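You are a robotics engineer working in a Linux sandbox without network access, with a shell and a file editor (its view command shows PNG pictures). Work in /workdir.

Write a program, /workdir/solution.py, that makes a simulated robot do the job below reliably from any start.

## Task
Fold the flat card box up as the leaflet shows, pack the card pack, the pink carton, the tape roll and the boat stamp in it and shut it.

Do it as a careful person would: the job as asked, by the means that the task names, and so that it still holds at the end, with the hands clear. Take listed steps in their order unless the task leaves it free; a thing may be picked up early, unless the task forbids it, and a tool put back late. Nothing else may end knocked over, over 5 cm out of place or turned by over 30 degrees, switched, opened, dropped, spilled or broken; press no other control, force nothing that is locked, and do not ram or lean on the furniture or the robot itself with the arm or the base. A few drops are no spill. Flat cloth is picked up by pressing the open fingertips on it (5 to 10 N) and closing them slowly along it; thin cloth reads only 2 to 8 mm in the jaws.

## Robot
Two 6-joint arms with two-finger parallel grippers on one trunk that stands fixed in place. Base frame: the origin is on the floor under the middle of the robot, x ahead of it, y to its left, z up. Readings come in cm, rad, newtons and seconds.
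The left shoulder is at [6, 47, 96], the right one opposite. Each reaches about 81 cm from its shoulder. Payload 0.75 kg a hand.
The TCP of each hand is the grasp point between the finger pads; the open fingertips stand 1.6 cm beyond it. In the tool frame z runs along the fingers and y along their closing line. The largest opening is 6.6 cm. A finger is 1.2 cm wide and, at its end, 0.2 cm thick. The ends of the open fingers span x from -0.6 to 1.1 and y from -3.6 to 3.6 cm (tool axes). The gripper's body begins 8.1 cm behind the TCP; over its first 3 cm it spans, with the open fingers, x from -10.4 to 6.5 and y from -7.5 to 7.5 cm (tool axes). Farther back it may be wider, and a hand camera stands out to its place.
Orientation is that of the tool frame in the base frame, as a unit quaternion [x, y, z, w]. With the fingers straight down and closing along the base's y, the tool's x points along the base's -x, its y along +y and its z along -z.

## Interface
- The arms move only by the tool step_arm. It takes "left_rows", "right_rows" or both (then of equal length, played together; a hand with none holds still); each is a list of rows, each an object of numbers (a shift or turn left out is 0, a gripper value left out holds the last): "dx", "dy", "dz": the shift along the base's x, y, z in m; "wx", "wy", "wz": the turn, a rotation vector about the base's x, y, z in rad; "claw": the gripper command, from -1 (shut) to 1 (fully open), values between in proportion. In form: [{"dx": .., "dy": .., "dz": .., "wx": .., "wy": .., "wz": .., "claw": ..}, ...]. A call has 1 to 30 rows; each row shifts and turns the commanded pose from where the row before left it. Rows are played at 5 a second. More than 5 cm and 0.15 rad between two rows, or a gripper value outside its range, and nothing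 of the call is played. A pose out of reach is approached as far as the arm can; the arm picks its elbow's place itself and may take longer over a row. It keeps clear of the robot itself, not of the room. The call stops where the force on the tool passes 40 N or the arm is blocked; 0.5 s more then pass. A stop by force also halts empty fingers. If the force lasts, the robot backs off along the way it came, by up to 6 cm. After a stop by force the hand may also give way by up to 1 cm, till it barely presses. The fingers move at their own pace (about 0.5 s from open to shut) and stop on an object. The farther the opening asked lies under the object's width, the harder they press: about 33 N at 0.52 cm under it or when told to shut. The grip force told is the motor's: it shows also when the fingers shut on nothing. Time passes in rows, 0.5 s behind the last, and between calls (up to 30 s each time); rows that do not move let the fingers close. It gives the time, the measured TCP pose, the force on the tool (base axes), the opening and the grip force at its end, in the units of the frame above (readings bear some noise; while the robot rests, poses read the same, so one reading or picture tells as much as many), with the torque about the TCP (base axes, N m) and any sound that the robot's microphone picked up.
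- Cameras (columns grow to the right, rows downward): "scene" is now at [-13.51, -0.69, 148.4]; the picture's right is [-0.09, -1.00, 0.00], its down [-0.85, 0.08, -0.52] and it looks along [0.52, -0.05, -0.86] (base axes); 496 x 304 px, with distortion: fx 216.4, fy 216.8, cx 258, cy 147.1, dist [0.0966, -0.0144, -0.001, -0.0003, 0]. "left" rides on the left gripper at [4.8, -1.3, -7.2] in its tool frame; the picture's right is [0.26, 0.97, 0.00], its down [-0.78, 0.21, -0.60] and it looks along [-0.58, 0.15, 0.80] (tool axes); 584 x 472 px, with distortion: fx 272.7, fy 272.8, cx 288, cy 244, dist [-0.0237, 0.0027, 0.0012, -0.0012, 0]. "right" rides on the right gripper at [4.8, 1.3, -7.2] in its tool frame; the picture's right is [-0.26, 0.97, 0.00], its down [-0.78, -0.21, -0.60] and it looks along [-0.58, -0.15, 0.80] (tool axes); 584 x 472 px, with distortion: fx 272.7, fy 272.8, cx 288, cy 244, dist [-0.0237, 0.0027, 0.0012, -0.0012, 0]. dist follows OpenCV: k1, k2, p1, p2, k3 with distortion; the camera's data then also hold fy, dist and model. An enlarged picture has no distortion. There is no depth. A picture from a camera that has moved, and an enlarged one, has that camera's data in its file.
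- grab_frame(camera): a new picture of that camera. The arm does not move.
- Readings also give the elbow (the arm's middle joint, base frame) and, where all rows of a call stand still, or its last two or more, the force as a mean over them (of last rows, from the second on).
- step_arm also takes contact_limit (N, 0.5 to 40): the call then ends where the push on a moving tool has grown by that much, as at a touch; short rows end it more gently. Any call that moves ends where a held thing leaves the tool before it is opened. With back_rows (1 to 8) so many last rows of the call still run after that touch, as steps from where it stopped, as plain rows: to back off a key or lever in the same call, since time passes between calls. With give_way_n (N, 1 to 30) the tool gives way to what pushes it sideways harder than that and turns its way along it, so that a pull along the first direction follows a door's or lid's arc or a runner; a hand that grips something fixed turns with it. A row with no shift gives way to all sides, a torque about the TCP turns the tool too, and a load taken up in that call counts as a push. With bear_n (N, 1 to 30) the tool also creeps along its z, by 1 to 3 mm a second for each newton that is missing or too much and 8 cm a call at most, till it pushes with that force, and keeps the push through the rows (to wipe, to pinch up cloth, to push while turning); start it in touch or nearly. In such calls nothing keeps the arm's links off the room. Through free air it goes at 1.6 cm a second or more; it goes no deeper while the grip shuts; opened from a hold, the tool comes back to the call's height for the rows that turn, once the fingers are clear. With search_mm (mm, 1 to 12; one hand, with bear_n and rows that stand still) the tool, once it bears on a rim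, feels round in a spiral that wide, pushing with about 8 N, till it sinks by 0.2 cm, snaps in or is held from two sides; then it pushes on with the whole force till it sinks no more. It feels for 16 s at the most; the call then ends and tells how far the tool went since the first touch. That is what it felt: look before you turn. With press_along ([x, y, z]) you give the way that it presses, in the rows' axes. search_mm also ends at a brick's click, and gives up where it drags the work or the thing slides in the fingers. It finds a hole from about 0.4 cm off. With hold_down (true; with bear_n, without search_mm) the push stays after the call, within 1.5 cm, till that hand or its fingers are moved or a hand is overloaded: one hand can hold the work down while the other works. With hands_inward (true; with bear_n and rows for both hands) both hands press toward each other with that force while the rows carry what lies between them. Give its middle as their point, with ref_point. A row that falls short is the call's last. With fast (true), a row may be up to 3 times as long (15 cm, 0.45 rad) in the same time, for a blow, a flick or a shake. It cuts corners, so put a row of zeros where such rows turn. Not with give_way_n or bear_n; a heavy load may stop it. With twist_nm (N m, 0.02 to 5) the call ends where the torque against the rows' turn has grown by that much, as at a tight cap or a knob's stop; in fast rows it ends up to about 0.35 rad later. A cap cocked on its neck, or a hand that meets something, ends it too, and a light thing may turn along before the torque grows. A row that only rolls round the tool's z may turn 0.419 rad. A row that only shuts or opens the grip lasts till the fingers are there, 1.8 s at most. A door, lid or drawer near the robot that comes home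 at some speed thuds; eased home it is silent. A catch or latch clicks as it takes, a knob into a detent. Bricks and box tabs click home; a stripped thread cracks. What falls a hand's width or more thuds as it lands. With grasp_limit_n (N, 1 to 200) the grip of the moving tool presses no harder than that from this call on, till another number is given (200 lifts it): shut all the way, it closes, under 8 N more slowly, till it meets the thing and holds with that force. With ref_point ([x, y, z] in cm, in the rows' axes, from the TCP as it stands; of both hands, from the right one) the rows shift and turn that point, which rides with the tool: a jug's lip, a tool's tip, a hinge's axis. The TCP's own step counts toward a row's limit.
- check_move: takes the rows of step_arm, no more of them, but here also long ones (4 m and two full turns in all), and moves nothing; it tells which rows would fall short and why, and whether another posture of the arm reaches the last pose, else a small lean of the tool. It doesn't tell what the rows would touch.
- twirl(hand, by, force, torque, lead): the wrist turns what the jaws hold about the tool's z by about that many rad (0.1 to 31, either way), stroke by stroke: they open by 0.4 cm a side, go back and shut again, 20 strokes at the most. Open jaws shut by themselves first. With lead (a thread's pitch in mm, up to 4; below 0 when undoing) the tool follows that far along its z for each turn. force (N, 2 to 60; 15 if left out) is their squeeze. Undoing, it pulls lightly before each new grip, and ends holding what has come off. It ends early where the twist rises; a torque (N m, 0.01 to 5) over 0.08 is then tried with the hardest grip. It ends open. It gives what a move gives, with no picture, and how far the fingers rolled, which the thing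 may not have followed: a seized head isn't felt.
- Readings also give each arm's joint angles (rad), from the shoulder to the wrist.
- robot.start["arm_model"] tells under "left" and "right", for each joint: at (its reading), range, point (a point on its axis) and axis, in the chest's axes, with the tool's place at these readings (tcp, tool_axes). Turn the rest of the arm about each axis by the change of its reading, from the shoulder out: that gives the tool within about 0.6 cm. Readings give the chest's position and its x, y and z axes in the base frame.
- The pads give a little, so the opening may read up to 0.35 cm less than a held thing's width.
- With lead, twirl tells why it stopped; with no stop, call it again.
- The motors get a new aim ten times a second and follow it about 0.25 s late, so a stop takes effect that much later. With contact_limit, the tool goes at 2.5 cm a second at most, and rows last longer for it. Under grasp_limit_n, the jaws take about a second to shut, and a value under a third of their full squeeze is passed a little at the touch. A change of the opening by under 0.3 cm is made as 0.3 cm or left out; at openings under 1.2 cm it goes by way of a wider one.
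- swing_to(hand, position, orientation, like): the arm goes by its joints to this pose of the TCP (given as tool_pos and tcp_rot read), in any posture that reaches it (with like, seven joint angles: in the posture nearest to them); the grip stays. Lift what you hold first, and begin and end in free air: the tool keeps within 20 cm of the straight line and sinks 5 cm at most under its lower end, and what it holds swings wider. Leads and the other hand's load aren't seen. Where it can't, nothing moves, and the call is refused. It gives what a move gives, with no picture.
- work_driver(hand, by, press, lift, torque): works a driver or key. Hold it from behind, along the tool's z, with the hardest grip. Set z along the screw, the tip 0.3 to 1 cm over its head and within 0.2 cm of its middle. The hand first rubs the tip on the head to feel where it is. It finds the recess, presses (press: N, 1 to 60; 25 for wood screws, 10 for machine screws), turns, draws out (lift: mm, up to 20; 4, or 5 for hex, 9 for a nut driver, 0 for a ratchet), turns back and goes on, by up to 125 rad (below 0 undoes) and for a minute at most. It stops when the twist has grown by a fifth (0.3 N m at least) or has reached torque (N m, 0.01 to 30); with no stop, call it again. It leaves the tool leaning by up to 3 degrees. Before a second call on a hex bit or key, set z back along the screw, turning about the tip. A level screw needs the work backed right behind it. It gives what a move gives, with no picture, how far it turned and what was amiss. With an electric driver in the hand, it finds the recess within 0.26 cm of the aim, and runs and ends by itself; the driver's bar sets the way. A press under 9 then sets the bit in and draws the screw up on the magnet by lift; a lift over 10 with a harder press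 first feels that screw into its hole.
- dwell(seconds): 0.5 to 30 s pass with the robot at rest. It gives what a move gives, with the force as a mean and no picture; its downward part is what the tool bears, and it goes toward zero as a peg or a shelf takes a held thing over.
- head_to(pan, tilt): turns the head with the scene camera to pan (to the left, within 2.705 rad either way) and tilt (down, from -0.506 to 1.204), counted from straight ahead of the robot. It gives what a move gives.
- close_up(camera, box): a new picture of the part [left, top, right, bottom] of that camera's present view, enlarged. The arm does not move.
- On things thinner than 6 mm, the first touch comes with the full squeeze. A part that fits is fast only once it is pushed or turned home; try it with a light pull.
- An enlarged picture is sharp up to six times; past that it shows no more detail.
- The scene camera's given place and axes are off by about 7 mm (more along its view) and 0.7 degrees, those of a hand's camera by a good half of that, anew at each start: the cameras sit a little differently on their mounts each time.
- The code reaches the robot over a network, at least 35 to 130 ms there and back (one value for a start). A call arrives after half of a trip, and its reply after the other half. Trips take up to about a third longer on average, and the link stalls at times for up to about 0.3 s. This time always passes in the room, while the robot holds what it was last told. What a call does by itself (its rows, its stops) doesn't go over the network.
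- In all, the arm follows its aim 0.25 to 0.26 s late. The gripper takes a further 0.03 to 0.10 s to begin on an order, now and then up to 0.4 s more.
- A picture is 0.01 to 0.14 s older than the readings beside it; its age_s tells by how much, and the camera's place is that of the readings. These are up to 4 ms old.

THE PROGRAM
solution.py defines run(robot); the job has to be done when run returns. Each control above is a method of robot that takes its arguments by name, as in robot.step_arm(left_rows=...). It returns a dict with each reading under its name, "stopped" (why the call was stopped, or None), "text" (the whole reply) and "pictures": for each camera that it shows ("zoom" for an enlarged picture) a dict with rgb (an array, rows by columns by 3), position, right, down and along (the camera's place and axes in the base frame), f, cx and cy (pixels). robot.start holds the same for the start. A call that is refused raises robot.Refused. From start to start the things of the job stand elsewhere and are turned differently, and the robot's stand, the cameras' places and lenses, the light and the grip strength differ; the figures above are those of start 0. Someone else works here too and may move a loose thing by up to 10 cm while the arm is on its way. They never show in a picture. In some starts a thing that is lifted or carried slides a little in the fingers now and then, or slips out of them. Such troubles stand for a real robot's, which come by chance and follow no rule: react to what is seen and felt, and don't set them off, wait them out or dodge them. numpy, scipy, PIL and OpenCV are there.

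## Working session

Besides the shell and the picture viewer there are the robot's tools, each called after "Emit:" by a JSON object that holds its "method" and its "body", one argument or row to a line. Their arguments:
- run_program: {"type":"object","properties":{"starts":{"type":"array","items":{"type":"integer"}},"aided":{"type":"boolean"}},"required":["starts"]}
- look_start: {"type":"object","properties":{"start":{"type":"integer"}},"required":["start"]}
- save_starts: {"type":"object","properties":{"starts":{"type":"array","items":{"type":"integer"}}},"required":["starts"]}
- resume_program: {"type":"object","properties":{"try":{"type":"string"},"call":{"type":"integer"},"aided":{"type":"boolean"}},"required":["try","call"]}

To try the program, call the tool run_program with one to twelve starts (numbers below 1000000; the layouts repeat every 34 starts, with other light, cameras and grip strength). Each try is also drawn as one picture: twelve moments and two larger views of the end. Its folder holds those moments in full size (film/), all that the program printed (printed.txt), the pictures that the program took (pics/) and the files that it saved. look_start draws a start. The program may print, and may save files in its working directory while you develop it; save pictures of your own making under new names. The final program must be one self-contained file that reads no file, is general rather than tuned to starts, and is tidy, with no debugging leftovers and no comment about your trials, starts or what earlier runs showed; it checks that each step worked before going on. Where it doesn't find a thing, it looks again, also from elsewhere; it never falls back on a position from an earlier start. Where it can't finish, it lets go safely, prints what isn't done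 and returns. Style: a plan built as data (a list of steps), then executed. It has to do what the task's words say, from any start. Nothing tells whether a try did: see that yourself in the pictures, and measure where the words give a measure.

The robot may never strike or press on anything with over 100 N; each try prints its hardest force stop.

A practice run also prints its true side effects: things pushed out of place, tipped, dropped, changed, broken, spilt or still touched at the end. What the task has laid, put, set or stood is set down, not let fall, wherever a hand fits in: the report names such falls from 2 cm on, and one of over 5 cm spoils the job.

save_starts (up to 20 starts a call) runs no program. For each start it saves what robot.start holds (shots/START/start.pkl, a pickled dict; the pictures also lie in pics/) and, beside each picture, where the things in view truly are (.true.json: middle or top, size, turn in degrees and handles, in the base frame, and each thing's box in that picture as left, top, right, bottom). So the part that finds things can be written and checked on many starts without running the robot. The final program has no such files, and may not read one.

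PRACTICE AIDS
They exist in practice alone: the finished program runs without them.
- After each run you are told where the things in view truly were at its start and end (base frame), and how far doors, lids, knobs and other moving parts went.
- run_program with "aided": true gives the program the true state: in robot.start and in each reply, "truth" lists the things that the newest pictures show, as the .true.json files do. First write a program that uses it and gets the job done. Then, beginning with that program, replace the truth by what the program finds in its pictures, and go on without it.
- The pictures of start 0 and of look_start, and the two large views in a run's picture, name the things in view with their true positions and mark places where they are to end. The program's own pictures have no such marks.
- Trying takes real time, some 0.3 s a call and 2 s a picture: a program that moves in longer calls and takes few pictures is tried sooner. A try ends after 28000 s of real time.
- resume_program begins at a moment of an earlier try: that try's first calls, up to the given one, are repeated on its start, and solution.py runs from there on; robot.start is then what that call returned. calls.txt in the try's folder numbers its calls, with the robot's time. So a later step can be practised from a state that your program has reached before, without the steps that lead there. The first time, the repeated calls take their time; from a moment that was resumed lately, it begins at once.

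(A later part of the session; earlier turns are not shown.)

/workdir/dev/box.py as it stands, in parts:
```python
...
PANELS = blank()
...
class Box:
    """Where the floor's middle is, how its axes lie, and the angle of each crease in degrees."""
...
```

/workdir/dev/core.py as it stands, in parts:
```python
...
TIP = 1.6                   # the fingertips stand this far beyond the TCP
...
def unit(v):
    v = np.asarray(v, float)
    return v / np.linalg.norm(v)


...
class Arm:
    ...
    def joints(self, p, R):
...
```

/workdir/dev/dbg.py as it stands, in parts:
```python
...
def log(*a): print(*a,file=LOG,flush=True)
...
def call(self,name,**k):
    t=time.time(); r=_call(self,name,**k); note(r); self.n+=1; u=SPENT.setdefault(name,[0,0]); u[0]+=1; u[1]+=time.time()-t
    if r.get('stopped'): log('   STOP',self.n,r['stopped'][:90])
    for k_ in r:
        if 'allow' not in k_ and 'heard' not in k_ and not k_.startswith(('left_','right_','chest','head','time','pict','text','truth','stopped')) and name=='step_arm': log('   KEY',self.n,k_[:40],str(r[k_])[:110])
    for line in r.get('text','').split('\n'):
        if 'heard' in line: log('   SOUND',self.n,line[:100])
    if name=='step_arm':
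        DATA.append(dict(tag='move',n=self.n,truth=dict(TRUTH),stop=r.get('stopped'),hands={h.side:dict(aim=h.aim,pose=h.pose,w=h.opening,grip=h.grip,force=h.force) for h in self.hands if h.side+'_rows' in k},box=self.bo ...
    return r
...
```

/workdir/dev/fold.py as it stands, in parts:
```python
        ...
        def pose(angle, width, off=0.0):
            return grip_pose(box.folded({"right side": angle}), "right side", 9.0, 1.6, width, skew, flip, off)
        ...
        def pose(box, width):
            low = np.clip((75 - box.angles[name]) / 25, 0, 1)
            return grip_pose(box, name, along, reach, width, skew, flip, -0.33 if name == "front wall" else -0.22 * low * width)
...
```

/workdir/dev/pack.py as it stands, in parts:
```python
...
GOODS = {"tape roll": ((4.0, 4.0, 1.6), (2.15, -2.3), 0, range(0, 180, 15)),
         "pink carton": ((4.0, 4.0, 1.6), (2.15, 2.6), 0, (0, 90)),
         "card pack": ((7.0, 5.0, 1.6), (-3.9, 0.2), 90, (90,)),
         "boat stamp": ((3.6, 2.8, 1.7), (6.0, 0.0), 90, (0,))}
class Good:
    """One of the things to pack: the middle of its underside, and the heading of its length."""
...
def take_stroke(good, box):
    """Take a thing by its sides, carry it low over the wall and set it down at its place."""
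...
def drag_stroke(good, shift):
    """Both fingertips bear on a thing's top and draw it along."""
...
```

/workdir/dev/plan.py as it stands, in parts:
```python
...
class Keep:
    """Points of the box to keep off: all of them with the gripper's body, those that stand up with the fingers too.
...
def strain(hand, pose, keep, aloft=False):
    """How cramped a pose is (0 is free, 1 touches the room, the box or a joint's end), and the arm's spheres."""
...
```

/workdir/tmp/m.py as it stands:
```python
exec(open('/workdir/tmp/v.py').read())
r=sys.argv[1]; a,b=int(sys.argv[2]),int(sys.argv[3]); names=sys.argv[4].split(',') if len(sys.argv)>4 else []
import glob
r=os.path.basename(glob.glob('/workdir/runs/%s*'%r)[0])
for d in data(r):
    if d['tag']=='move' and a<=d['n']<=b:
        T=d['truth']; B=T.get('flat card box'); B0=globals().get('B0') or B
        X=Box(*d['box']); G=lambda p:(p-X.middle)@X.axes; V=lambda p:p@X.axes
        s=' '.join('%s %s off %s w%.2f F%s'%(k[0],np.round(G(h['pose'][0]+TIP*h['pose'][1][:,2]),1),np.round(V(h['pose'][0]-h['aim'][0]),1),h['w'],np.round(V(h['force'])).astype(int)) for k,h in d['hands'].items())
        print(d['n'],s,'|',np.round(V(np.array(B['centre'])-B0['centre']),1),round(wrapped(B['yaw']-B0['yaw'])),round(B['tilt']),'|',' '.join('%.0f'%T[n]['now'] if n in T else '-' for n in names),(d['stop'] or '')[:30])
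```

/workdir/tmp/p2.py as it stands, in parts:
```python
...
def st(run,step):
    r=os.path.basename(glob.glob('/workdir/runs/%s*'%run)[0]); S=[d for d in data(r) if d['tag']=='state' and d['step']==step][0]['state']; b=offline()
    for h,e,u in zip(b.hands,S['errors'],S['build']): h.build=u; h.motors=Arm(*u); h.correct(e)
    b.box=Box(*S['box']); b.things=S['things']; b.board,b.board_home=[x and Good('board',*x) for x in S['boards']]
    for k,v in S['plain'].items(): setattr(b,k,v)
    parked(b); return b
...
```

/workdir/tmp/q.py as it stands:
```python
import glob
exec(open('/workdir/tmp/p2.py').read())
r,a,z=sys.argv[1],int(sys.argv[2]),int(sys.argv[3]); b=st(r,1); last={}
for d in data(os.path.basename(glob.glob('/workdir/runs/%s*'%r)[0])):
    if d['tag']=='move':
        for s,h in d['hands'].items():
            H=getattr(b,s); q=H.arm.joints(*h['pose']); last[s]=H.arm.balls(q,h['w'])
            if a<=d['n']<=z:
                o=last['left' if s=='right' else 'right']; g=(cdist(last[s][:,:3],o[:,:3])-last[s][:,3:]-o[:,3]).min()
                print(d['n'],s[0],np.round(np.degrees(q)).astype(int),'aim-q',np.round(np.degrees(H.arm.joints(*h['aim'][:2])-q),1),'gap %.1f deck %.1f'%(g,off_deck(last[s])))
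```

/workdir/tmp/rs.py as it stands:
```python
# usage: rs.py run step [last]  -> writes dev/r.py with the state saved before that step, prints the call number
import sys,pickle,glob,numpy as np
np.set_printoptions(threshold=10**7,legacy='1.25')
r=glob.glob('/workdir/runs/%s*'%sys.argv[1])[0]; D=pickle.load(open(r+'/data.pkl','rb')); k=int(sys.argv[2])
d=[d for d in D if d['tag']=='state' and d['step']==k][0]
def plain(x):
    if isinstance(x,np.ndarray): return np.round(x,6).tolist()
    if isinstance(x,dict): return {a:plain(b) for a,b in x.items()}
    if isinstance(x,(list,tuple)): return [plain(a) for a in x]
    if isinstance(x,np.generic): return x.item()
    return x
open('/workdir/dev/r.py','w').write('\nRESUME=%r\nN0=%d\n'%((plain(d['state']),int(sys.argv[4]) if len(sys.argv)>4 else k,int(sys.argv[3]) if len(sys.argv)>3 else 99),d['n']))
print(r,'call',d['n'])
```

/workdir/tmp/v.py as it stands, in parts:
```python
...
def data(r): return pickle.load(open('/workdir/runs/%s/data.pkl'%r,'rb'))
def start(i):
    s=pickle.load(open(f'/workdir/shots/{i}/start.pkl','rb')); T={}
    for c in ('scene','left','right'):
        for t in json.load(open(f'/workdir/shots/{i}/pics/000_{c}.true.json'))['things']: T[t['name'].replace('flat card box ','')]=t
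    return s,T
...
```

```bash
cd /workdir; cat > lg.sh <<'EOF'
d=$(ls -d /workdir/runs/${1}* | tail -1); cat $d/log.txt | grep -v "stops so far\|confirm\|board 0\|cost 0.00$" | cut -c1-170
EOF
sed -i "s/if 'allow' not in k_ and/if 'allow' not in k_ and 'so far' not in k_ and/" dev/dbg.py; ./lg.sh 073 | sed -n '10,75p'; tail -3 runs/073_start3/calls.txt; ls -la --time-style=full-iso runs/073_start3/log.txt runs/072_start*/log.txt | cut -c30-
```

```text
STEP crease the left lid wing 815
   cost 0.30 [0.2 0.1 0. ] ((1.7, -60, -1, 3.2, 0), (-3, 2, 15, 225, 0))
   STOP 838 stopped in row 3 (left hand): the held thing left the tool; the commanded pose is now the 
  look 855 0.70 [35.4  1.7] -13 err [0.8 0.3] 1 bw:31 lid:1 llw:100
STEP crease the right lid wing 855
   cost 0.41 [0.31 0.1  0.  ] ((-1.7, 80, -1, 3.2, 0), (-3, 2, 15, 225, 0))
   STOP 875 stopped in row 2 (left hand): the held thing left the tool; the commanded pose is now the 
  look 897 0.69 [35.2  1.5] -12 err [0.8 0.3] -0 bw:31 lid:1 rlw:96
STEP bend the lid flap 897
   cost 0.30 [0.2 0.1 0. ] ((3, 0, -1, -20), (-3, 2, 15, 225, 0))
  look 932 0.70 [35.1  1.5] -11 err [0.8 0.3] 0 bw:19 lid:0 flap:59
STEP pack the tape roll 932
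   good 935 tape roll 0.81 [51.4 -8.5 74.9] 0 err [0.8 0.3 0. ] -41
   options [(1.21, 'left', (45, -38, 1, 0)), (0.15, 'right', (135, -10, 1, 0))] 2.1225914320689014
   good 939 tape roll 0.79 [51.6 -8.5 74.9] 0 err [1.  0.3 0. ] -41
   good 939 tape roll 0.34 [51.2 -8.6 74.9] 0 err [0.6 0.2 0. ] -41
   good 962 tape roll 0.81 [37.1 -1.2 74.3] 34 err [ 0.8  0.4 -0. ] -40
   good 962 tape roll 0.42 [36.9 -1.3 74.3] 34 err [ 0.6  0.3 -0. ] -40
  look 966 0.66 [35.3  1.5] -10 err [0.8 0.3] 1 
STEP pack the pink carton 966
   good 968 pink carton 0.92 [64.7 -9.2 74.9] 303 err [0.9 0.4 0. ] 0
   options [(1.26, 'right', (0, 30, -1, 0))] 12.353481210283348
   good 972 pink carton 0.06 [66.1 -8.6 74.9] 315 err [2.1 0.8 0. ] 12
   good 972 pink carton 0.02 [63.2 -8.9 74.9] 309 err [-0.8  0.5  0. ] 6
  TROUBLE the pink carton isn't where it should be
  look 988 0.67 [35.3  1.5] -10 err [0.8 0.3] 1 
STEP pack the pink carton 988
   good 991 pink carton 0.93 [65.  -8.6 74.9] 306 err [0.9 0.4 0. ] -1
   options [(1.14, 'right', (0, 38, 1, 0))] 12.948344570439744
  TROUBLE there is no room for the hands
  look 994 0.67 [35.3  1.5] -11 err [0.8 0.3] 0 
STEP pack the pink carton 994
   good 996 pink carton 0.93 [65.  -8.6 74.9] 306 err [0.9 0.4 0. ] -1
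   options [(1.14, 'right', (0, 38, 1, 0))] 12.948344570439744
  TROUBLE there is no room for the hands
  look 999 0.67 [35.3  1.5] -11 err [0.8 0.3] 0 
STEP pack the pink carton 999
   good 1001 pink carton 0.93 [65.  -8.6 74.9] 306 err [0.9 0.4 0. ] -1
   options [(1.14, 'right', (0, 38, 1, 0))] 12.948344570439744
  TROUBLE there is no room for the hands
  look 1004 0.68 [35.3  1.5] -11 err [0.8 0.3] 0 
Traceback (most recent call last):
  File "solution.py", line 2235, in run
    if 'RESUME' in globals() and robot.start['time_s']>1: resume(robot,*RESUME)
                                                          ~~~~~~^^^^^^^^^^^^^^^
  File "solution.py", line 2232, in resume
    for step in PLAN[first:last]: perform(b,step)
                                  ~~~~~~~^^^^^^^^
  File "solution.py", line 2222, in perform
    DATA.append(dict(tag='state',n=b.n,step=PLAN.index(step),state=state(b))); _perform(b,step,*a)
                                                                               ~~~~~~~~^^^^^^^^^^^
  File "solution.py", line 2160, in perform
    raise Trouble("it has failed again and again")
<run_path>.Trouble: it has failed again and again

end 1814 cpu 47 {'grab_frame': (46, 39), 'step_arm': (207, 477), 'close_up': (26, 18)}
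1002 1952.0 s close_up
1003 1952.2 s grab_frame
1004 1952.4 s grab_frame
7 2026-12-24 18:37:13.711050431 +0000 runs/072_start1/log.txt
0 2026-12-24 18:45:18.971068167 +0000 runs/072_start11/log.txt
9 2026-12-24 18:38:47.891053873 +0000 runs/072_start2/log.txt
1 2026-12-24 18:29:35.855033696 +0000 runs/072_start4/log.txt
8 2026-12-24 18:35:56.739047617 +0000 runs/072_start5/log.txt
4 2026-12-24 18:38:58.751054270 +0000 runs/072_start7/log.txt
4 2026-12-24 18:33:05.515041359 +0000 runs/072_start8/log.txt
3 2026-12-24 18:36:32.911048940 +0000 runs/072_start9/log.txt
2 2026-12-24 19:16:43.207137034 +0000 runs/073_start3/log.txt
```

```bash
cd /workdir; for s in 4 8; do echo == $s; ./lg.sh 072_start$s | grep -v "calib\|blank" | tail -22 | cut -c1-140; done; echo == 2;  ./lg.sh 072_start2 | sed -n '/STEP roll/,$p' | head -8 | cut -c1-140
```

```text
== 4
  look 183 0.63 [34.6  6.9] -53 err [-0.3  0.3] 0 rs:32 ls:20
   cost 0.18 [0.08 0.1  0.  ] ((3, 30, 25, 0, -1), (-3, 4, 15, 90, 135))
  look 218 0.71 [34.4  7. ] -53 err [-0.3  0.3] 1 rs:82 rfe:-28 rbe:-29 ls:20
STEP stand up the left side 218
   cost 0.45 [0.35 0.1  0.  ] ((0, 30, 25, 30, 1), (3, -4, 15, 225, 45))
  look 254 0.75 [34.4  6.9] -54 err [-0.3  0.4] 0 rs:81 ls:81 lfe:-30 lbe:-33
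STEP fold in the right front ear 254
   cost 0.05 [0.   0.05 0.  ] ((0, 0, 1), (-5, 10, 0, 0, 90))
  look 293 0.72 [35.1  6.8] -50 err [-0.4  0.4] -0 rs:81 rfe:39 ls:81
STEP fold in the right front ear 293
   cost 0.07 [0.02 0.05 0.  ] ((0, 0, 1), (-5, 10, 0, 0, 90))
  look 330 0.72 [35.2  6.8] -49 err [-0.4  0.3] 0 rs:81 rfe:40 ls:81
STEP fold in the right front ear 330
   cost 0.09 [0.04 0.05 0.  ] ((0, 0, 1), (-5, 10, 0, 0, 90))
  look 370 0.72 [35.9  6.7] -46 err [-0.3  0.4] 0 rs:81 rfe:40 ls:82
STEP fold in the right front ear 370
  bring [35.8   6.46] -54 cost 0.06
   carry left 0.0 2 2 [(0.0, 'left'), (0.2, 'right')]
  look 387 0.72 [35.9  6.3] -52 err [-0.4  0.3] 1 rs:81 ls:81
   cost 0.07 [0.02 0.05 0.  ] ((0, 0, 1), (-5, 10, 0, 0, 90))
  look 425 0.71 [36.2  6.2] -50 err [-0.3  0.4] 1 rs:81 rfe:42(46) ls:81
end 845 cpu 54 {'step_arm': (319, 698), 'head_to': (1, 1), 'grab_frame': (77, 71), 'close_up': (28, 17)}
== 8
  bring [35.57 14.35] 53 cost 0.59
   carry left 0.0 2 10 [(0.0, 'left'), (0.2, 'right')]
  look 331 0.76 [35.2  6.6] -43 err [-0.3  0.1] -0 rs:83 ls:81
  bring [35.57 14.35] 53 cost 0.59
   carry left 0.1279134940820533 2 10 [(0.13, 'left'), (0.25, 'right')]
  look 347 0.77 [35.3  7.4] -34 err [-0.4  0.1] 0 rs:84 ls:81
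  bring [35.57 14.35] 53 cost 0.59
   carry left 0.6212266761130789 9 9 [(0.62, 'left')]
  look 366 0.75 [36.  13.8] 53 err [-0.4  0.1] -0 rs:84 ls:81
   cost 0.64 [0.59 0.   0.21] ((0, 10, 1), (4, 3, 0, 0, 135))
  look 409 0.75 [36.1 13.9] 53 err [-0.4  0.1] 0 rs:83 ls:81 lfe:89
STEP fold in the right back ear 409
  bring [35.98 11.11] 41 cost 0.15
   carry left 0.0 3 3 [(0.0, 'left'), (0.0, 'left'), (0.02, 'right')]
  look 422 0.75 [36.1 11.4] 42 err [-0.4  0. ] 0 rs:84 ls:81
   cost 0.15 [0.   0.15 0.  ] ((0, 0, -1), (-5, -10, 15, 225, 0))
  look 462 0.74 [36.1 11.4] 42 err [-0.4  0.1] -0 rs:85 rbe:95 ls:81
STEP roll the front wall and lock its tabs 462
  bring [35.57  2.33] -22 cost 0.63
   carry left 0.8964346971402064 7 7 [(0.9, 'left')]
   KEY 473 left hand out of reach, approached as fa row 5 (row 5: joint 2 at its end (1 is at the shoulder); short by 0.7 cm and 0.017 rad)
end 1036 cpu 106 {'step_arm': (351, 825), 'head_to': (1, 1), 'grab_frame': (89, 78), 'close_up': (33, 19)}
== 2
STEP roll the front wall and lock its tabs 426
  bring [36.27 -0.49] -22 cost 0.49
   carry left 1.084478786347262 7 7 [(1.08, 'left')]
  look 441 0.73 [38.3  1.9] -17 err [0.3 0.2] 0 rs:90 rbe:94(72) ls:79
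  look 445 0.74 [38.3  1.9] -17 err [0.3 0.2] 0 rs:90 rbe:94(72) ls:79
  bring [36.27 -0.49] -22 cost 0.48
   carry left 0.14772458146757167 2 2 [(0.83, 'left'), (0.15, 'left'), (0.25, 'right'), (0.67, 'right')]
  look 462 0.73 [36.8 -0.1] -21 err [0.4 0.3] -0 rs:90 rbe:94(72) ls:80
```

```bash
cd /workdir; python3 tmp/m.py 072_start4 270 288 "right front ear,right side" | grep ' r ' | cut -c1-130; echo; ./lg.sh 072_start2 | sed -n '/STEP roll/,$p' | sed -n 9,12p | cut -c1-140;  python3 tmp/m.py 072_start2 470 505 "front wall,wall top,inner wall" | cut -c1-130 | awk 'NR%2==1' | head -20; python3 tmp/q.py 072_start8 470 476 | cut -c1-170
```

```text
270 r [  7.7 -10.3   1.1] off [ 0.1 -0.1 -0. ] w0.00 F[-1  9 -6] | [0. 0. 0.] 0 1 | 21 85 
271 r [  6.7 -10.    1.3] off [ 0.  -0.1  0.1] w0.00 F[-1  7 -6] | [0. 0. 0.] 0 1 | 38 86 
272 r [ 5.8 -9.3  1. ] off [-0.  -0.  -0.3] w0.00 F[ 4 -7  4] | [ 0.   0.  -0.1] 0 1 | 53 89 
273 r [ 5.6 -8.6  1. ] off [-0.4 -0.1  0. ] w1.90 F[ 2 -8  4] | [ 0.   0.  -0.2] 0 0 | 70 88 
274 r [ 5.6 -7.7  1.2] off [-1.1 -0.2  0.3] w4.14 F[ 0 -9  5] | [ 0.3  0.2 -0.2] 2 0 | 79 87 
275 r [ 5.8 -7.6  1.1] off [-0.9 -0.1  0.2] w4.16 F[-5  3  3] | [ 0.4  0.3 -0.2] 2 0 | 79 88 
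276 r [ 6.3 -7.4  1.1] off [-0.4  0.1  0.2] w4.16 F[-5  0  5] | [ 0.6  0.5 -0.2] 4 0 | 78 87 
277 r [ 9.  -6.6  0.5] off [ 1.4 -0.  -0.6] w6.00 F[  2 -10   3] | [ 0.8  0.5 -0.1] 4 0 | 42 81 
278 r [ 8.2 -6.6  0.7] off [ 0.7 -0.1 -0.4] w6.02 F[ 2 -7  0] | [ 0.8  0.5 -0.1] 4 0 | 42 81 
279 r [ 7.7 -6.7  0.7] off [ 0.1 -0.2 -0.4] w6.02 F[ 0 -2  0] | [ 0.8  0.5 -0.1] 4 0 | 42 81 
280 r [ 7.5 -5.4  1.9] off [-0.1  0.1  0.4] w6.02 F[  4 -12   3] | [ 0.8  0.5 -0.1] 4 0 | 42 81 
281 r [ 8.  -4.4  1.6] off [0.  0.1 0.1] w6.02 F[  5 -11   2] | [ 0.8  0.5 -0.1] 4 1 | 42 81 
282 r [ 8.6 -3.7  1.5] off [0. 0. 0.] w6.02 F[  4 -12   2] | [ 0.8  0.5 -0.1] 4 1 | 42 81 
283 r [ 9.6 -3.2  1.5] off [ 1.3  0.1 -0.1] w0.25 F[  7 -14   3] | [ 0.6  0.6 -0.1] 4 0 | 41 90 
284 r [ 8.6 -3.3  6.7] off [0.2 0.  0.1] w2.05 F[-1  0 -5] | [0.6 0.6 0.1] 4 2 | 41 82 
285 r [ 8.4 -3.4  9.7] off [-0.1 -0.1  0. ] w2.05 F[ 0  1 -5] | [0.6 0.6 0.1] 4 2 | 41 82 
287 r [ 27.3 -23.7  21.3] off [-0.3  4.6  0.8] w6.57 F[2 6 1] | [ 0.6  0.6 -0.1] 4 0 | 41 81 
288 r [ 27.6 -28.3  20.4] off [-0.1 -0.2 -0.2] w6.57 F[2 6 0] | [ 0.6  0.6 -0.1] 4 0 | 41 81 

   cost 0.47 [0.02 0.2  0.5 ] ((0, 40, 0, 20, 1), (-4, 0, 30, 90, 180))
  TROUBLE the inner wall doesn't go down
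  look 515 0.74 [36.2  0.3] -20 err [0.3 0.3] -0 fw:3 wt:35(40) iw:7(1) rs:90 rbe:94(72) ls:80
STEP roll the front wall and lock its tabs 515
470 l [-4.1  0.1  2.7] off [-0.1  0.1 -0. ] w0.00 F[ 1 -1  4] | [0. 0. 0.] 0 0 | 0 1 0 
472 l [-3.9  0.1  0.2] off [ 0.   0.  -0.5] w0.00 F[ 1  0 17] | [0. 0. 0.] 0 0 | 0 1 0 
474 r [ -0.5 -18.   -1.4] off [-0.  -0.1  0. ] w0.00 F[-3 -3  4] | [0. 0. 0.] 0 0 | 0 1 0 
476 r [ -0.  -14.8   1.6] off [0.4 0.1 0. ] w0.00 F[ 4  1 -7] | [0.1 0.3 0. ] 1 0 | 13 8 7 
478 r [ -0.1 -14.    3.8] off [ 0.3 -0.1  0.3] w0.00 F[  0 -11   1] | [0.1 0.3 0. ] 1 0 | 19 17 14 
480 r [-1.2 -9.9  5.7] off [-0.8  0.1 -0.1] w0.00 F[ -2 -10   2] | [0.1 0.3 0. ] 1 0 | 18 78 11 
482 r [-1.1 -9.7  5.8] off [-0.6  0.3 -0.1] w0.00 F[0 1 1] | [0.1 0.3 0. ] 1 0 | 17 80 11 
484 r [ 0.  -6.9  6.6] off [0.  0.1 0.1] w2.11 F[-4 -9  2] | [0.1 0.3 0. ] 1 0 | 4 41 1 
486 r [ 0.  -6.3  5.2] off [0.  0.1 0.1] w5.62 F[1 1 4] | [0.1 0.3 0. ] 1 0 | 4 41 1 
488 r [ 0.1 -5.3  3.8] off [ 0.1 -0.  -0.1] w4.02 F[ -4 -10   2] | [0.1 0.3 0. ] 1 0 | 4 41 1 
490 r [-0.  -5.   2.3] off [-0.   0.1  0. ] w3.71 F[-1 -3  3] | [0.1 0.3 0. ] 1 0 | 4 41 1 
492 r [-0.5 -5.3  0.6] off [-0.4  0.2  0.1] w3.00 F[-1 -3  3] | [0.1 0.3 0. ] 1 0 | 4 41 1 
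494 r [-0.3 -5.6  0.6] off [-0.3  0.3  0.1] w2.03 F[ 5 11 -5] | [0.1 0.3 0. ] 1 0 | 3 41 1 
496 r [ 0.1 -5.6  0.5] off [ 0.1 -0.1  0. ] w3.04 F[ -4 -11   2] | [0.1 0.3 0. ] 1 0 | 3 41 1 
498 r [ 0.  -6.4  0.5] off [ 0. -0. -0.] w0.00 F[ 5 12 -4] | [0.1 0.3 0. ] 1 0 | 3 41 1 
500 l [-3.9  0.3  0.4] off [-0.   0.1  0.2] w3.00 F[-7  2  2] | [-0.6  0.2  0. ] 1 0 | 4 40 1 
502 l [-4.4  1.5  3.7] off [ 0.1 -0.1 -0.2] w3.00 F[ 8 -4 -6] | [-0.6  0.2  0. ] 1 0 | 4 40 1 
504 r [ 0.1 -6.3  0.6] off [0. 0. 0.] w3.00 F[ 5 10 -5] | [-0.6  0.2  0. ] 1 0 | 4 40 1 
470 l [ -35   49   98  -23   24 -147] aim-q [ 0.1 -0.1  0.1 -0.1 -0.3  0. ] gap 49.0 deck 14.5
471 l [ -45    9   18  -19   78 -110] aim-q [ 2.4  7.8  5.5 -0.7  2.7  1.2] gap 31.2 deck 17.2
472 l [ -43   13   19  -19   82 -110] aim-q [ 0.5  3.7  4.9 -0.8 -1.7  1. ] gap 32.7 deck 19.3
473 l [ -42   11    6  -19   93 -113] aim-q [ 0.7  2.3 -0.3 -0.7  2.4  0.1] gap 33.2 deck 18.4
474 l [ -42   10    0  -20   98 -114] aim-q [-0.   2.6  5.5  0.2 -2.8  0.8] gap 33.9 deck 18.3
```

```bash
cd /workdir; cat > tmp/r1.py <<'EOF'
exec(open('/workdir/tmp/v.py').read())
import glob
# first roll attempt: (v,z) of tips' middle and true angles
for r in sys.argv[1:]:
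    r=os.path.basename(glob.glob('/workdir/runs/%s*'%r)[0]); D=data(r); n0=[d['n'] for d in D if d['tag']=='state' and d['step']==8][0]; out=[]; on=0; last=None
    for d in D:
        if d['tag']=='move' and d['n']>n0 and 'right' in d['hands']:
            T=d['truth']; X=Box(*d['box']); h=d['hands']['right']; p=(h['pose'][0]+TIP*h['pose'][1][:,2]-X.middle)@X.axes; a=tuple(round(T[k]['now']) for k in ('front wall','wall top','inner wall'))
            if p[1]<-15 and p[2]<0.5: on=1
            if on and a!=last: out.append('%.1f,%.1f:%d/%d/%d'%(p[1],p[2],*a)); last=a
            if on and p[2]<0.9 and p[1]>-7: break
    print(r,' '.join(out))
EOF
python3 tmp/r1.py 072_start1 072_start5 072_start9 072_start7 072_start2 072_start11 067_start3 067_start5; ls runs/067_start3; grep -n -A3 "^ROLL = " runs/067_start3/*.py | cut -c1-200
```

```text
072_start11 -17.9,-1.3:0/0/0 -15.1,1.5:13/6/5 -14.1,3.6:18/18/14 -12.2,4.9:19/47/14 -10.1,5.9:31/57/13 -7.7,6.6:50/61/10 -6.8,6.5:69/63/10 -6.1,6.2:84/61/9 -6.2,5.3:89/67/12 -5.8,4.6:91/66/25 -5.1,4.0:91/62/44 -5.0,3.3:91/56/62 -4.9,2.4:90/59/71 -5.4,1.0:88/58/90 -5.5,0.9:88/58/91 -5.6,1.0:88/57/92 -5.3,0.4:88/55/92
072_start5 -17.8,-1.6:0/1/0 -15.6,-1.6:0/0/0 -15.1,1.6:14/7/6 -14.0,3.8:21/14/12 -13.9,3.8:22/14/12 -13.7,4.0:23/14/13 -12.5,4.3:10/49/17 -12.0,4.6:15/50/16 -11.9,4.7:15/51/16 -10.1,5.7:28/59/15 -7.3,6.5:49/66/14 -7.2,6.5:50/66/14 -7.4,6.5:50/66/12 -6.7,6.4:66/66/12 -6.2,6.0:79/68/12 -5.8,5.2:88/70/16 -5.7,5.1:89/70/16 -5.8,5.0:88/72/16 -5.3,4.4:91/78/15 -5.2,4.4:91/77/17 -4.6,4.1:91/79/20 -4.5,4.1:91/79/21 -4.5,4.0:91/78/22 -4.6,3.5:91/68/44 -4.9,2.5:91/82/48 -4.8,2.4:91/82/47 -4.7,2.3:90/84/46 -4.7,2.2:90/85/46 -4.7,2.2:89/86/46 -4.9,1.6:91/94/47 -5.0,0.8:88/96/49
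072_start9 -17.9,-1.4:0/1/0 -15.0,1.5:12/7/6 -14.0,3.7:17/19/14 -12.1,4.8:16/50/14 -10.2,5.8:28/60/13 -7.8,6.5:47/65/11 -6.8,6.5:66/66/10 -6.3,6.1:78/67/9 -6.0,5.5:89/66/11 -6.2,5.2:86/74/11 -6.0,4.4:85/87/12 -5.1,4.2:87/86/13 -4.8,3.9:91/84/16 -4.8,3.7:91/79/27 -4.9,3.4:91/76/36 -5.6,1.1:88/97/55 -5.8,1.3:88/97/56 -5.5,1.4:88/97/53 -5.4,1.3:88/96/52 -5.3,0.5:88/97/56
072_start7 -17.6,-1.2:0/0/0 -15.1,1.6:13/7/6 -13.6,4.0:18/26/14 -13.8,4.0:19/25/12 -13.7,4.2:20/25/12 -12.3,4.1:7/61/14 -12.4,4.3:8/62/11 -12.3,4.4:9/62/10 -9.9,6.3:26/68/10 -9.6,6.0:22/77/10 -9.7,5.9:21/78/9 -7.7,6.5:7/39/0
072_start2 -18.0,-1.4:0/1/0 -15.7,-1.5:0/0/0 -14.8,1.6:13/8/7 -14.3,3.6:20/13/12 -14.0,3.8:19/17/14 -12.1,4.7:14/54/15 -9.9,5.7:18/78/11 -9.7,5.8:17/80/11 -8.0,6.7:4/41/1
072_start11 -17.9,-1.3:0/0/0 -15.1,1.5:13/6/5 -14.1,3.6:18/18/14 -12.2,4.9:19/47/14 -10.1,5.9:31/57/13 -7.7,6.6:50/61/10 -6.8,6.5:69/63/10 -6.1,6.2:84/61/9 -6.2,5.3:89/67/12 -5.8,4.6:91/66/25 -5.1,4.0:91/62/44 -5.0,3.3:91/56/62 -4.9,2.4:90/59/71 -5.4,1.0:88/58/90 -5.5,0.9:88/58/91 -5.6,1.0:88/57/92 -5.3,0.4:88/55/92
067_start3 -17.9,0.1:0/1/1 -16.0,-2.2:0/0/0 -15.3,1.6:14/8/7 -14.4,3.7:23/13/11 -13.9,4.2:25/17/14 -11.9,5.6:30/40/12 -11.8,5.6:32/40/11 -9.6,7.5:54/33/8 -9.5,7.5:54/34/8 -7.6,7.7:68/33/8 -7.4,7.8:70/32/7 -7.3,7.8:72/31/7 -5.5,7.6:87/30/6 -5.2,7.3:92/37/8 -5.0,6.4:93/53/12 -5.5,5.6:90/68/14 -5.3,4.1:89/87/14 -5.1,4.0:86/90/15 -5.1,3.7:87/82/29 -5.1,3.1:90/64/58 -6.0,0.7:88/90/62
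067_start5 -18.2,0.0:1/0/0 -15.9,-2.2:0/0/0 -15.2,1.5:14/8/7 -14.2,3.8:27/12/10 -13.8,4.2:30/12/10 -11.9,5.9:40/22/14 -9.7,7.4:62/16/8 -7.5,7.7:78/16/8 -7.2,7.7:80/16/7 -5.6,7.3:92/16/7 -5.4,7.3:94/16/7 -5.3,7.2:97/22/11 -5.1,7.1:98/23/11 -5.0,7.0:99/24/11 -5.2,6.1:100/43/12 -5.2,6.1:100/44/12 -5.5,5.6:102/53/11 -5.5,5.5:102/54/11 -5.5,5.5:101/54/11 -5.2,5.2:102/55/13 -5.2,5.2:102/56/13 -4.8,5.0:101/60/13 -4.8,5.0:101/61/13 -4.7,5.0:101/62/13 -4.8,5.0:100/63/11 -4.9,5.1:100/64/10 -4.9,5.8:98/60/8 -5.0,8.4:59/35/1 1.3,2.5:58/35/1 -6.5,4.6:60/35/1 -6.5,4.1:63/38/2 -6.2,4.1:65/38/2 -6.1,3.6:66/44/3 -6.4,3.3:65/42/3 -6.1,2.8:70/43/2 -6.4,2.0:70/44/2 -6.6,1.6:69/43/2 -6.9,1.3:59/35/2 -6.8,1.2:58/36/2 -6.7,1.2:58/37/2 -7.6,1.1:57/35/2 -7.8,0.9:59/34/1 -7.8,5.8:61/36/2 -33.8,18.6:59/36/2 -35.1,19.8:58/35/2 -19.0,-0.2:58/35/1 -6.2,6.3:56/35/1 -6.4,6.3:55/34/1 -6.5,5.6:48/32/0 -6.7,5.5:47/32/0 -7.3,1.4:48/32/0 -9.5,7.5:58/37/1 -9.5,7.4:59/37/2 -7.6,7.6:71/40/2 -7.4,7.5:72/41/2 -7.1,7.1:81/43/3 -7.2,6.2:92/47/3 -7.3,6.0:92/50/3 -7.5,5.7:100/50/4 -7.1,5.4:103/54/6 -7.1,5.3:103/55/6 -7.0,5.3:103/56/6 -6.6,5.2:102/64/3 -6.3,5.1:103/63/3 -6.4,5.1:105/62/6 -6.6,5.9:103/47/4 -6.6,8.8:87/41/2 -6.6,12.9:60/36/1
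calls.txt
data.pkl
film
film.png
log.txt
pics
printed.txt
solution.py
1209:ROLL = [(-3, 0, 0), (12, 8, 6), (28, 12, 10), (48, 10, 9), (67, 9, 8), (84, 8, 6), (90, 18, 11), (90, 34, 12), (89, 52, 12),
1210-        (88, 70, 12), (88, 84, 14), (88, 85, 19), (88, 86, 30), (88, 88, 42), (88, 88, 54)]
1211-
1212-
```

```bash
cd /workdir; ./lg.sh 072_start1/ | grep -B3 -A1 "TROUBLE" | cut -c1-150; echo == 11; ./lg.sh 072_start11 | grep -v "look\|bring\|carry\|get to" | sed -n '/STEP roll/,$p' | cut -c1-150 | head -24; for s in 1/ 5 9; do ./lg.sh 072_start$s | sed -n '/STEP roll/,$p' | grep -v "bring\|carry\|cost\|^end" | tail -7| cut -c1-120; done
```

```text
== 11
STEP roll the front wall and lock its tabs 497
   cost 0.62 [0.08 0.29 0.5 ] ((0, 40, 0, 20, 1), (-4, 0, 30, 90, 180))
   KEY 578 left hand out of reach, approached as fa row 6 (row 6: the arm would meet the robot's body; short by 0.0 cm and 0.0 rad)
  TROUBLE the tabs didn't click
STEP roll the front wall and lock its tabs 597
   cost 0.50 [0.08 0.22 0.45] ((0, 40, 0, 20, 1), (-4, 0, 30, 90, 225))
   STOP 635 stopped in row 1 (right hand): the force on the tool passed its limit at 40 N (the reading
  TROUBLE the right hand was stopped
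STEP roll the front wall and lock its tabs 653
   cost 0.47 [0.07 0.21 0.42] ((0, 40, 0, 20, 1), (-4, 0, 30, 90, 225))
   STOP 676 stopped in row 1 (right hand): the force on the tool passed its limit at 44 N (the reading
  TROUBLE the right hand was stopped
STEP roll the front wall and lock its tabs 693
   cost 0.46 [0.07 0.21 0.42] ((0, 40, 0, 20, 1), (-4, 0, 30, 90, 225))
   STOP 718 stopped in row 2 (right hand): the force on the tool passed its limit at 48 N (the reading
  TROUBLE the right hand was stopped
end 1769 cpu 312 {'step_arm': (524, 1201), 'head_to': (1, 1), 'grab_frame': (152, 143), 'close_up': (58, 97)}
STEP roll the front wall and lock its tabs 426
  look 441 0.73 [36.4  0. ] -19 err [0.  0.3] 1 rs:85 ls:81
   SOUND 501 heard: click, click
  look 511 0.71 [37.  -0.3] -20 err [0.  0.3] -0 
STEP raise the back wall 511
  look 526 0.71 [35.4  1.7] -18 err [0.1 0.3] 0 
  look 558 0.69 [35.3  1.7] -19 err [-0.   0.2] 0 bw:35 lid:2
STEP roll the front wall and lock its tabs 437
  look 454 0.67 [35.8  2.5] -19 err [ 0.4 -0.1] -1 rs:84 ls:81
  look 468 0.65 [34.6  1.7] -22 err [ 0.2 -0.1] -1 rs:84 ls:81
   SOUND 510 heard: click, click
  look 520 0.64 [34.7  1.2] -22 err [ 0.3 -0.1] -0 
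STEP raise the back wall 520
  look 553 0.69 [34.6  1.3] -22 err [ 0.3 -0.2] -0 bw:34 lid:3cat: /workdir/runs/072_start1/solution.py/log.txt: Not a directory
cat: /workdir/runs/072_start1/solution.py/log.txt: Not a directory
```

```bash
cd /workdir; cat > lg.sh <<'EOF'
d=$(ls -d /workdir/runs/${1}* | head -1); cat $d/log.txt | grep -v "stops so far\|confirm\|board 0\|cost 0.00$" | cut -c1-150
EOF
./lg.sh 072_start1 | grep -B2 "TROUBLE"; python3 tmp/m.py 072_start11 574 590 "front wall,wall top,inner wall" | cut -c1-120;  python3 tmp/m.py 072_start11 629 635 "front wall,wall top,inner wall" | cut -c1-120; python3 tmp/q.py 072_start11 577 579 | cut -c1-120
```

```text
  bring [29.23  2.91] -51 cost 0.02
   STOP 66 stopped in row 13 (left hand): the force on the tool passed its limit at 40 N (the reading
  TROUBLE the hands were stopped
--
   SOUND 544 heard: click, click
   STOP 545 stopped in row 1 (left hand): the arm was blocked (hand on something outside); the command
  TROUBLE the right hand was stopped
574 l [-6.6 -5.2 10.2] off [-0.1  0.3 -0.3] w1.20 F[ 1 -1 -5] | [0. 0. 0.] 0 0 | 90 70 110 
575 l [-6.4 -6.   7.9] off [ 0.1 -0.1  0.1] w1.20 F[ 1 -1  3] | [0. 0. 0.] 1 0 | 90 70 110 
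576 l [-6.4 -6.   7.4] off [ 0.1 -0.1 -0. ] w1.20 F[1 0 4] | [0. 0. 0.] 1 0 | 90 70 110 
577 l [-6.5 -5.8  5.4] off [-0.   0.1 -0. ] w1.20 F[1 0 2] | [0. 0. 0.] 1 0 | 90 70 110 
578 l [-6.7 -5.7  4.7] off [-0.3  0.2 -0.7] w1.16 F[ 0 -2 18] | [0.  0.  0.1] 1 1 | 90 71 110 
579 r [ 0.2 -6.3  0.7] off [ 0.   0.1 -0.3] w2.53 F[-1 -3  2] | [0.  0.  0.3] 1 2 | 90 71 105 
580 r [ 0.2 -6.4  0.7] off [ 0.1 -0.  -0.3] w0.82 F[ 5 12 -8] | [0.1 0.  0.2] 1 1 | 90 71 110 
581 l [-6.3 -5.8  5.5] off [ 0.4 -0.   0.8] w4.12 F[-5  7  2] | [-0.2 -0.2  0.1] 1 0 | 90 70 111 
582 l [-6.2 -5.8  5.5] off [ 0.4 -0.   0.8] w4.12 F[-5  6  2] | [-0.2 -0.2  0.1] 1 0 | 90 69 111 
583 l [-6.7 -5.7  5.8] off [ 0.3 -0.1  0.2] w4.12 F[ 5 -7 -4] | [-0.2 -0.2  0.1] 1 0 | 90 69 111 
584 l [-7.6 -5.3  8.8] off [ 0.2 -0.2  0.4] w4.12 F[ 7 -7 -4] | [-0.2 -0.2  0.1] 1 0 | 90 69 111 
585 l [-8.9 -4.5 12.6] off [ 0.  -0.1  0.4] w4.12 F[ 6 -8 -2] | [-0.1 -0.1  0.2] 1 1 | 90 69 111 
586 r [ 0.  -6.5  1.2] off [ 0.  -0.   0.3] w3.86 F[ 5 11  1] | [-0.  -1.1  0.1] 0 1 | 78 42 81 
587 r [ 0.  -6.6  1.2] off [-0.  -0.   0.3] w3.86 F[ 3 10  0] | [-0.  -1.1  0.2] 0 1 | 77 42 81 
588 r [ 0.1 -6.6  2.1] off [-0.2 -0.   0.2] w3.86 F[ 1  3 -5] | [ 0.  -1.3  0.6] 0 5 | 76 42 79 
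589 r [ 0.8 -6.6  4.8] off [-0.1 -0.   0. ] w3.90 F[ 0  1 -6] | [ 0.8 -1.5  2.7] 0 10 | 73 41 78 
590 r [ 1.8 -6.6  8.7] off [-0.1 -0.1 -0. ] w3.91 F[ 0  1 -5] | [ 1.7 -1.7  5.8] 0 17 | 68 39 78 
629 r [ 0.  -6.4  5.1] off [0. 0. 0.] w5.60 F[1 1 3] | [0. 0. 0.] 0 0 | 52 39 71 
630 r [-0.  -5.8  4.5] off [-0.   0.1  0.2] w5.36 F[ 1 -2  8] | [0. 0. 0.] 0 0 | 54 42 71 
631 r [ 0.  -5.   4.8] off [0.  0.3 0.9] w4.01 F[ -1 -12  14] | [0. 0. 0.] 0 0 | 71 48 64 
632 r [ 0.  -4.9  4.8] off [0.1 0.3 0.9] w4.01 F[ 1 -5 19] | [0. 0. 0.] 0 0 | 72 54 58 
633 r [ 0.  -4.8  4.7] off [0.  0.4 0.8] w4.01 F[ 0 -8 25] | [0. 0. 0.] 0 0 | 72 61 52 
634 r [ 0.  -4.6  4.6] off [0.1 0.5 1.3] w4.03 F[ -1 -13  34] | [0. 0. 0.] 0 0 | 73 71 44 
635 r [ 0.  -4.6  4.7] off [0.  0.5 1.5] w3.99 F[ 0 -4  7] | [0. 0. 0.] 0 0 | 74 63 52 stopped in row 1 (right hand):
577 l [-70  43  79  16  31  -2] aim-q [ 0.1 -0.2 -0.5 -1.   0.4  0.7] gap 2.9 deck 3.8
578 l [-70  43  83  20  25  -5] aim-q [ 0.1 -0.4 -3.4 -3.3  5.3  3.9] gap 3.4 deck 2.9
579 r [48 31 65 20 64 56] aim-q [ 0.   0.4  0.2 -0.1  0.3  0.3] gap 3.5 deck 13.5
```

```bash
cd /workdir; N="front wall,wall top,inner wall,left side,right side,left front ear,right front ear"; python3 tmp/m.py 072_start11 560 572 "$N" | cut -c1-140 | sed 's/off \[[^]]*\]//'; ./lg.sh 072_start11 | grep "look 5[0-4]" | tail -1; echo; python3 tmp/m.py 072_start1 533 546 "$N" | cut -c1-140 | sed 's/off \[[^]]*\]//' | awk 'NR==1||NR>7'; grep -h "STOP 545\|STOP 66" runs/072_start1/log.txt; python3 tmp/m.py 072_start1 62 66 | cut -c1-200
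```

```text
560 r [ 0.2 -5.5  0.9]  w3.46 F[-1  2  2] | [0. 0. 0.] 0 0 | 88 58 91 86 86 89 89 
561 r [ 0.1 -5.6  1. ]  w3.48 F[-2 -2 -1] | [0.  0.  0.1] 0 0 | 88 57 92 86 86 89 89 
562 r [ 0.2 -5.3  0.4]  w3.08 F[1 2 4] | [-0.1 -0.1  0. ] 0 0 | 88 55 92 86 86 89 89 
563 r [ 0.2 -5.7  0.3]  w2.15 F[ 5 10 -8] | [-0.1 -0.1  0.1] 0 0 | 89 54 106 86 86 89 89 
564 r [ 0.1 -6.3  0.3]  w0.84 F[  3  13 -12] | [-0.2 -0.1  0.1] 0 0 | 91 60 119 87 88 90 90 
565 l [-4.9  0.1  5.7]  w0.00 F[ 3 -2 -6] | [-0.2 -0.2  0.2] -1 0 | 91 60 119 88 88 90 90 
566 l [-4.9 -6.8 19.4]  w1.20 F[-5  6  0] | [-0.2 -0.2  0.4] -1 0 | 91 60 119 88 88 90 90 
567 l [-7.3 -6.1  7.2]  w1.20 F[-2  2  2] | [-0.1 -0.1  0.5] -1 0 | 90 60 119 88 88 90 90 
568 l [-6.6 -6.   7.5]  w1.20 F[-6  6  2] | [-0.1 -0.1  0.5] -1 0 | 90 60 119 88 88 90 90 
569 l [-6.4 -6.1  5.6]  w1.20 F[ 0 -1  2] | [-0.1 -0.1  0.5] -1 0 | 90 60 119 88 88 90 90 
570 l [-6.4 -5.9  5.5]  w1.20 F[-1  2  3] | [-0.1 -0.1  0.5] -1 0 | 90 60 119 88 88 90 90 
571 l [-6.6 -5.8  4.9]  w1.16 F[ 1 -1 15] | [ 0.1 -0.2  0.6] -1 3 | 90 61 118 88 88 90 90 
572 r [ 0.1 -6.5  1. ]  w2.55 F[ 4 10 -5] | [ 0.1 -0.6  0.1] -3 0 | 88 64 98 87 87 89 89 
  look 531 0.73 [35.7 -0.7] -20 err [-0.2  0.1] 0 rs:83 ls:81

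533 r [  0.  -18.2   4.2]  w0.00 F[-3 -5  3] | [0. 0. 0.] 0 0 | 0 -0 0 81 81 91 91 
543 l [-4.5  0.1  0.2]  w0.00 F[ 2  0 14] | [0. 0. 0.] 0 0 | 0 -0 0 81 81 91 91 
544 r [ -0.4 -17.8   0.7]  w0.00 F[-2 -4  4] | [0. 0. 0.] 0 0 | 0 -0 0 81 81 91 91 
545 r [ -0.4 -17.9  -1.3]  w0.00 F[-3 -3  5] | [0. 0. 0.] 0 0 | 0 -0 0 81 81 91 91 
546 r [ -0.5 -15.6  -1.5]  w0.00 F[-3 -7  6] | [0. 0. 0.] 0 0 | -0 -0 0 81 81 91 91 
   STOP 66 stopped in row 13 (left hand): the force on the tool passed its limit at 40 N (the reading
   STOP 545 stopped in row 1 (left hand): the arm was blocked (hand on something outside); the command
62 l [-2.  16.   0.6] off [-0.  -0.  -0.1] w0.00 F[1 1 2] | [0. 0. 0.] 0 0 |  
63 r [4.  0.2 3.1] off [0.  0.2 0.4] w0.00 F[-1  2  3] | [0. 0. 0.] 0 0 |  
64 r [ 4.  -0.2  0.7] off [-0.  -0.2 -0.1] w0.00 F[0 0 2] | [0. 0. 0.] 0 0 |  
65 r [4.1 0.2 0.9] off [0.1 0.2 0.1] w0.00 F[0 0 1] | [0. 0. 0.] 0 0 |  
66 r [ 4.1 -0.1  0.7] off [ 0.1 -0.1 -0. ] w0.00 F[0 1 2] | [0. 0. 0.] 0 0 |  
```

```bash
cd /workdir; sed -i "s#glob.glob('/workdir/runs/%s\*'%r)\[0\]#sorted(glob.glob('/workdir/runs/%s*'%r))[0]#" tmp/m.py tmp/q.py tmp/r1.py; sed -i "s#glob.glob('/workdir/runs/%s\*'%run)\[0\]#sorted(glob.glob('/workdir/runs/%s*'%run))[0]#" tmp/p2.py; sed -i "s#glob.glob('/workdir/runs/%s\*'%sys.argv\[1\])\[0\]#sorted(glob.glob('/workdir/runs/%s*'%sys.argv[1]))[0]#" tmp/rs.py
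cat > tmp/g6.py <<'EOF'
exec(open('/workdir/tmp/p2.py').read())
b=st('073_start3',16); h=b.right; print(h.build[1], np.degrees(h.errors[:6]))
g=Good('pink carton',(65,-8.6,74.9),306); keep=Keep([b.box],PANELS)
def show(pose):
    c,_=strain(h,pose,keep); return '%.2f/%d%s'%(c,h.why,np.round(np.degrees(h.arm.joints(*pose[:2]))).astype(int))
for line in (0,90):
  for lean in (30,38,45,-30,-38,-45):
    for flip in (1,-1):
        w=take_stroke(g,b.box)(line,lean,flip,0)
        if h.arm.joints(*w[1][:2])[2]>0.05: print(line,lean,flip,show(w[0]),show(w[1]),show(w[-2]))
t=(h.arm.shoulder-g.foot)*(1,1,0)
for lean in (38,45,52,60):
    for flip in (1,-1):
        w=drag_stroke(g,unit(t)*13)(lean,flip); print('drag',lean,flip,show(w[0]),show(w[-1]))
P=[]
for i in range(34):
    s,T=start(i); T={t['name']:t for t in (T if isinstance(T,list) else T.values())}
    P.append([round(float(np.hypot(*(np.array(T[n]['centre'][:2])-(6,-47))))) if n in T else 0 for n in GOODS])
print(np.array(P).T)
EOF
python3 tmp/g6.py 2>&1 | cut -c1-160
```

```text
[30.59 30.   19.97] [ 0.4   0.55 -0.25 -0.5  -1.45  4.29]
0 30 1 0.98/0[ 32  11  16   3  57 172] 1.17/0[ 32   7  17   3  52 171] 0.00/0[ 53  31  68  28  31 128]
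0 30 -1 0.93/0[32 11 16  3 57 -8] 1.17/0[32  7 17  3 52 -9] 0.52/4[ 53  31  68  28  31 -52]
0 38 1 0.88/0[ 32  20  37   4  37 170] 0.84/0[ 32  15  37   5  32 169] 0.34/0[ 52  32  75  53  23 103]
0 38 -1 0.41/0[ 32  20  37   4  37 -10] 0.70/0[ 32  15  37   5  32 -11] 1.28/4[ 52  32  75  53  23 -77]
0 45 1 0.68/0[ 32  23  47   8  23 166] 0.85/3[ 32  18  47  10  19 164] 0.50/2[51 32 80 84 21 72]
0 45 -1 0.31/0[ 32  23  47   8  23 -14] 0.58/0[ 32  18  47  10  19 -16] 1.63/4[  51   32   80   84   21 -108]
drag 38 1 0.58/0[33 17 39  1 33 -4] 1.21/0[33 40 87  2  8 -5]
drag 38 -1 1.22/0[ 33  17  39   1  33 176] 1.21/0[ 33  40  87   2   8 175]
drag 45 1 0.57/0[33 20 48  1 19 -5] 1.65/0[  33   40   92  179    7 -183]
drag 45 -1 1.21/0[ 33  20  48   1  19 175] 1.44/0[ 33  40  92 179   7  -3]
drag 52 1 1.31/0[33 21 55  2  6 -5] 1.70/0[  33   39   96  180   19 -184]
drag 52 -1 1.31/0[ 33  21  55   2   6 175] 1.48/0[ 33  39  96 180  19  -4]
drag 60 1 1.69/0[  33   21   61  180   10 -184] 1.71/0[  33   37   99  180   32 -184]
drag 60 -1 2.05/3[ 33  21  61 180  10  -4] 1.49/0[ 33  37  99 180  32  -4]
[[59 59 61 59 61 58 59 57 60 57 62 58 57 59 60 57 57 57 57 59 57 61 60 60 58 59 59 58 59 60 64 57 57 58]
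 [69 70 69 69 68 70 69 69 68 69 68 69 68 68 70 70 70 68 68 68 68 69 70 69 68 70 69 68 69 69 67 68 69 69]
 [68 68 70 68 70 67 68 67 69 67 71 68 67 69 70 65 66 67 66 68 66 70 69 70 68 69 69 67 69 69 71 67 67 67]
 [59 60 60 59 59 62 60 59 59 60 60 60 59 59 60 62 61 59 58 59 58 59 60 60 59 60 60 59 59 59 59 58 60 59]]
```

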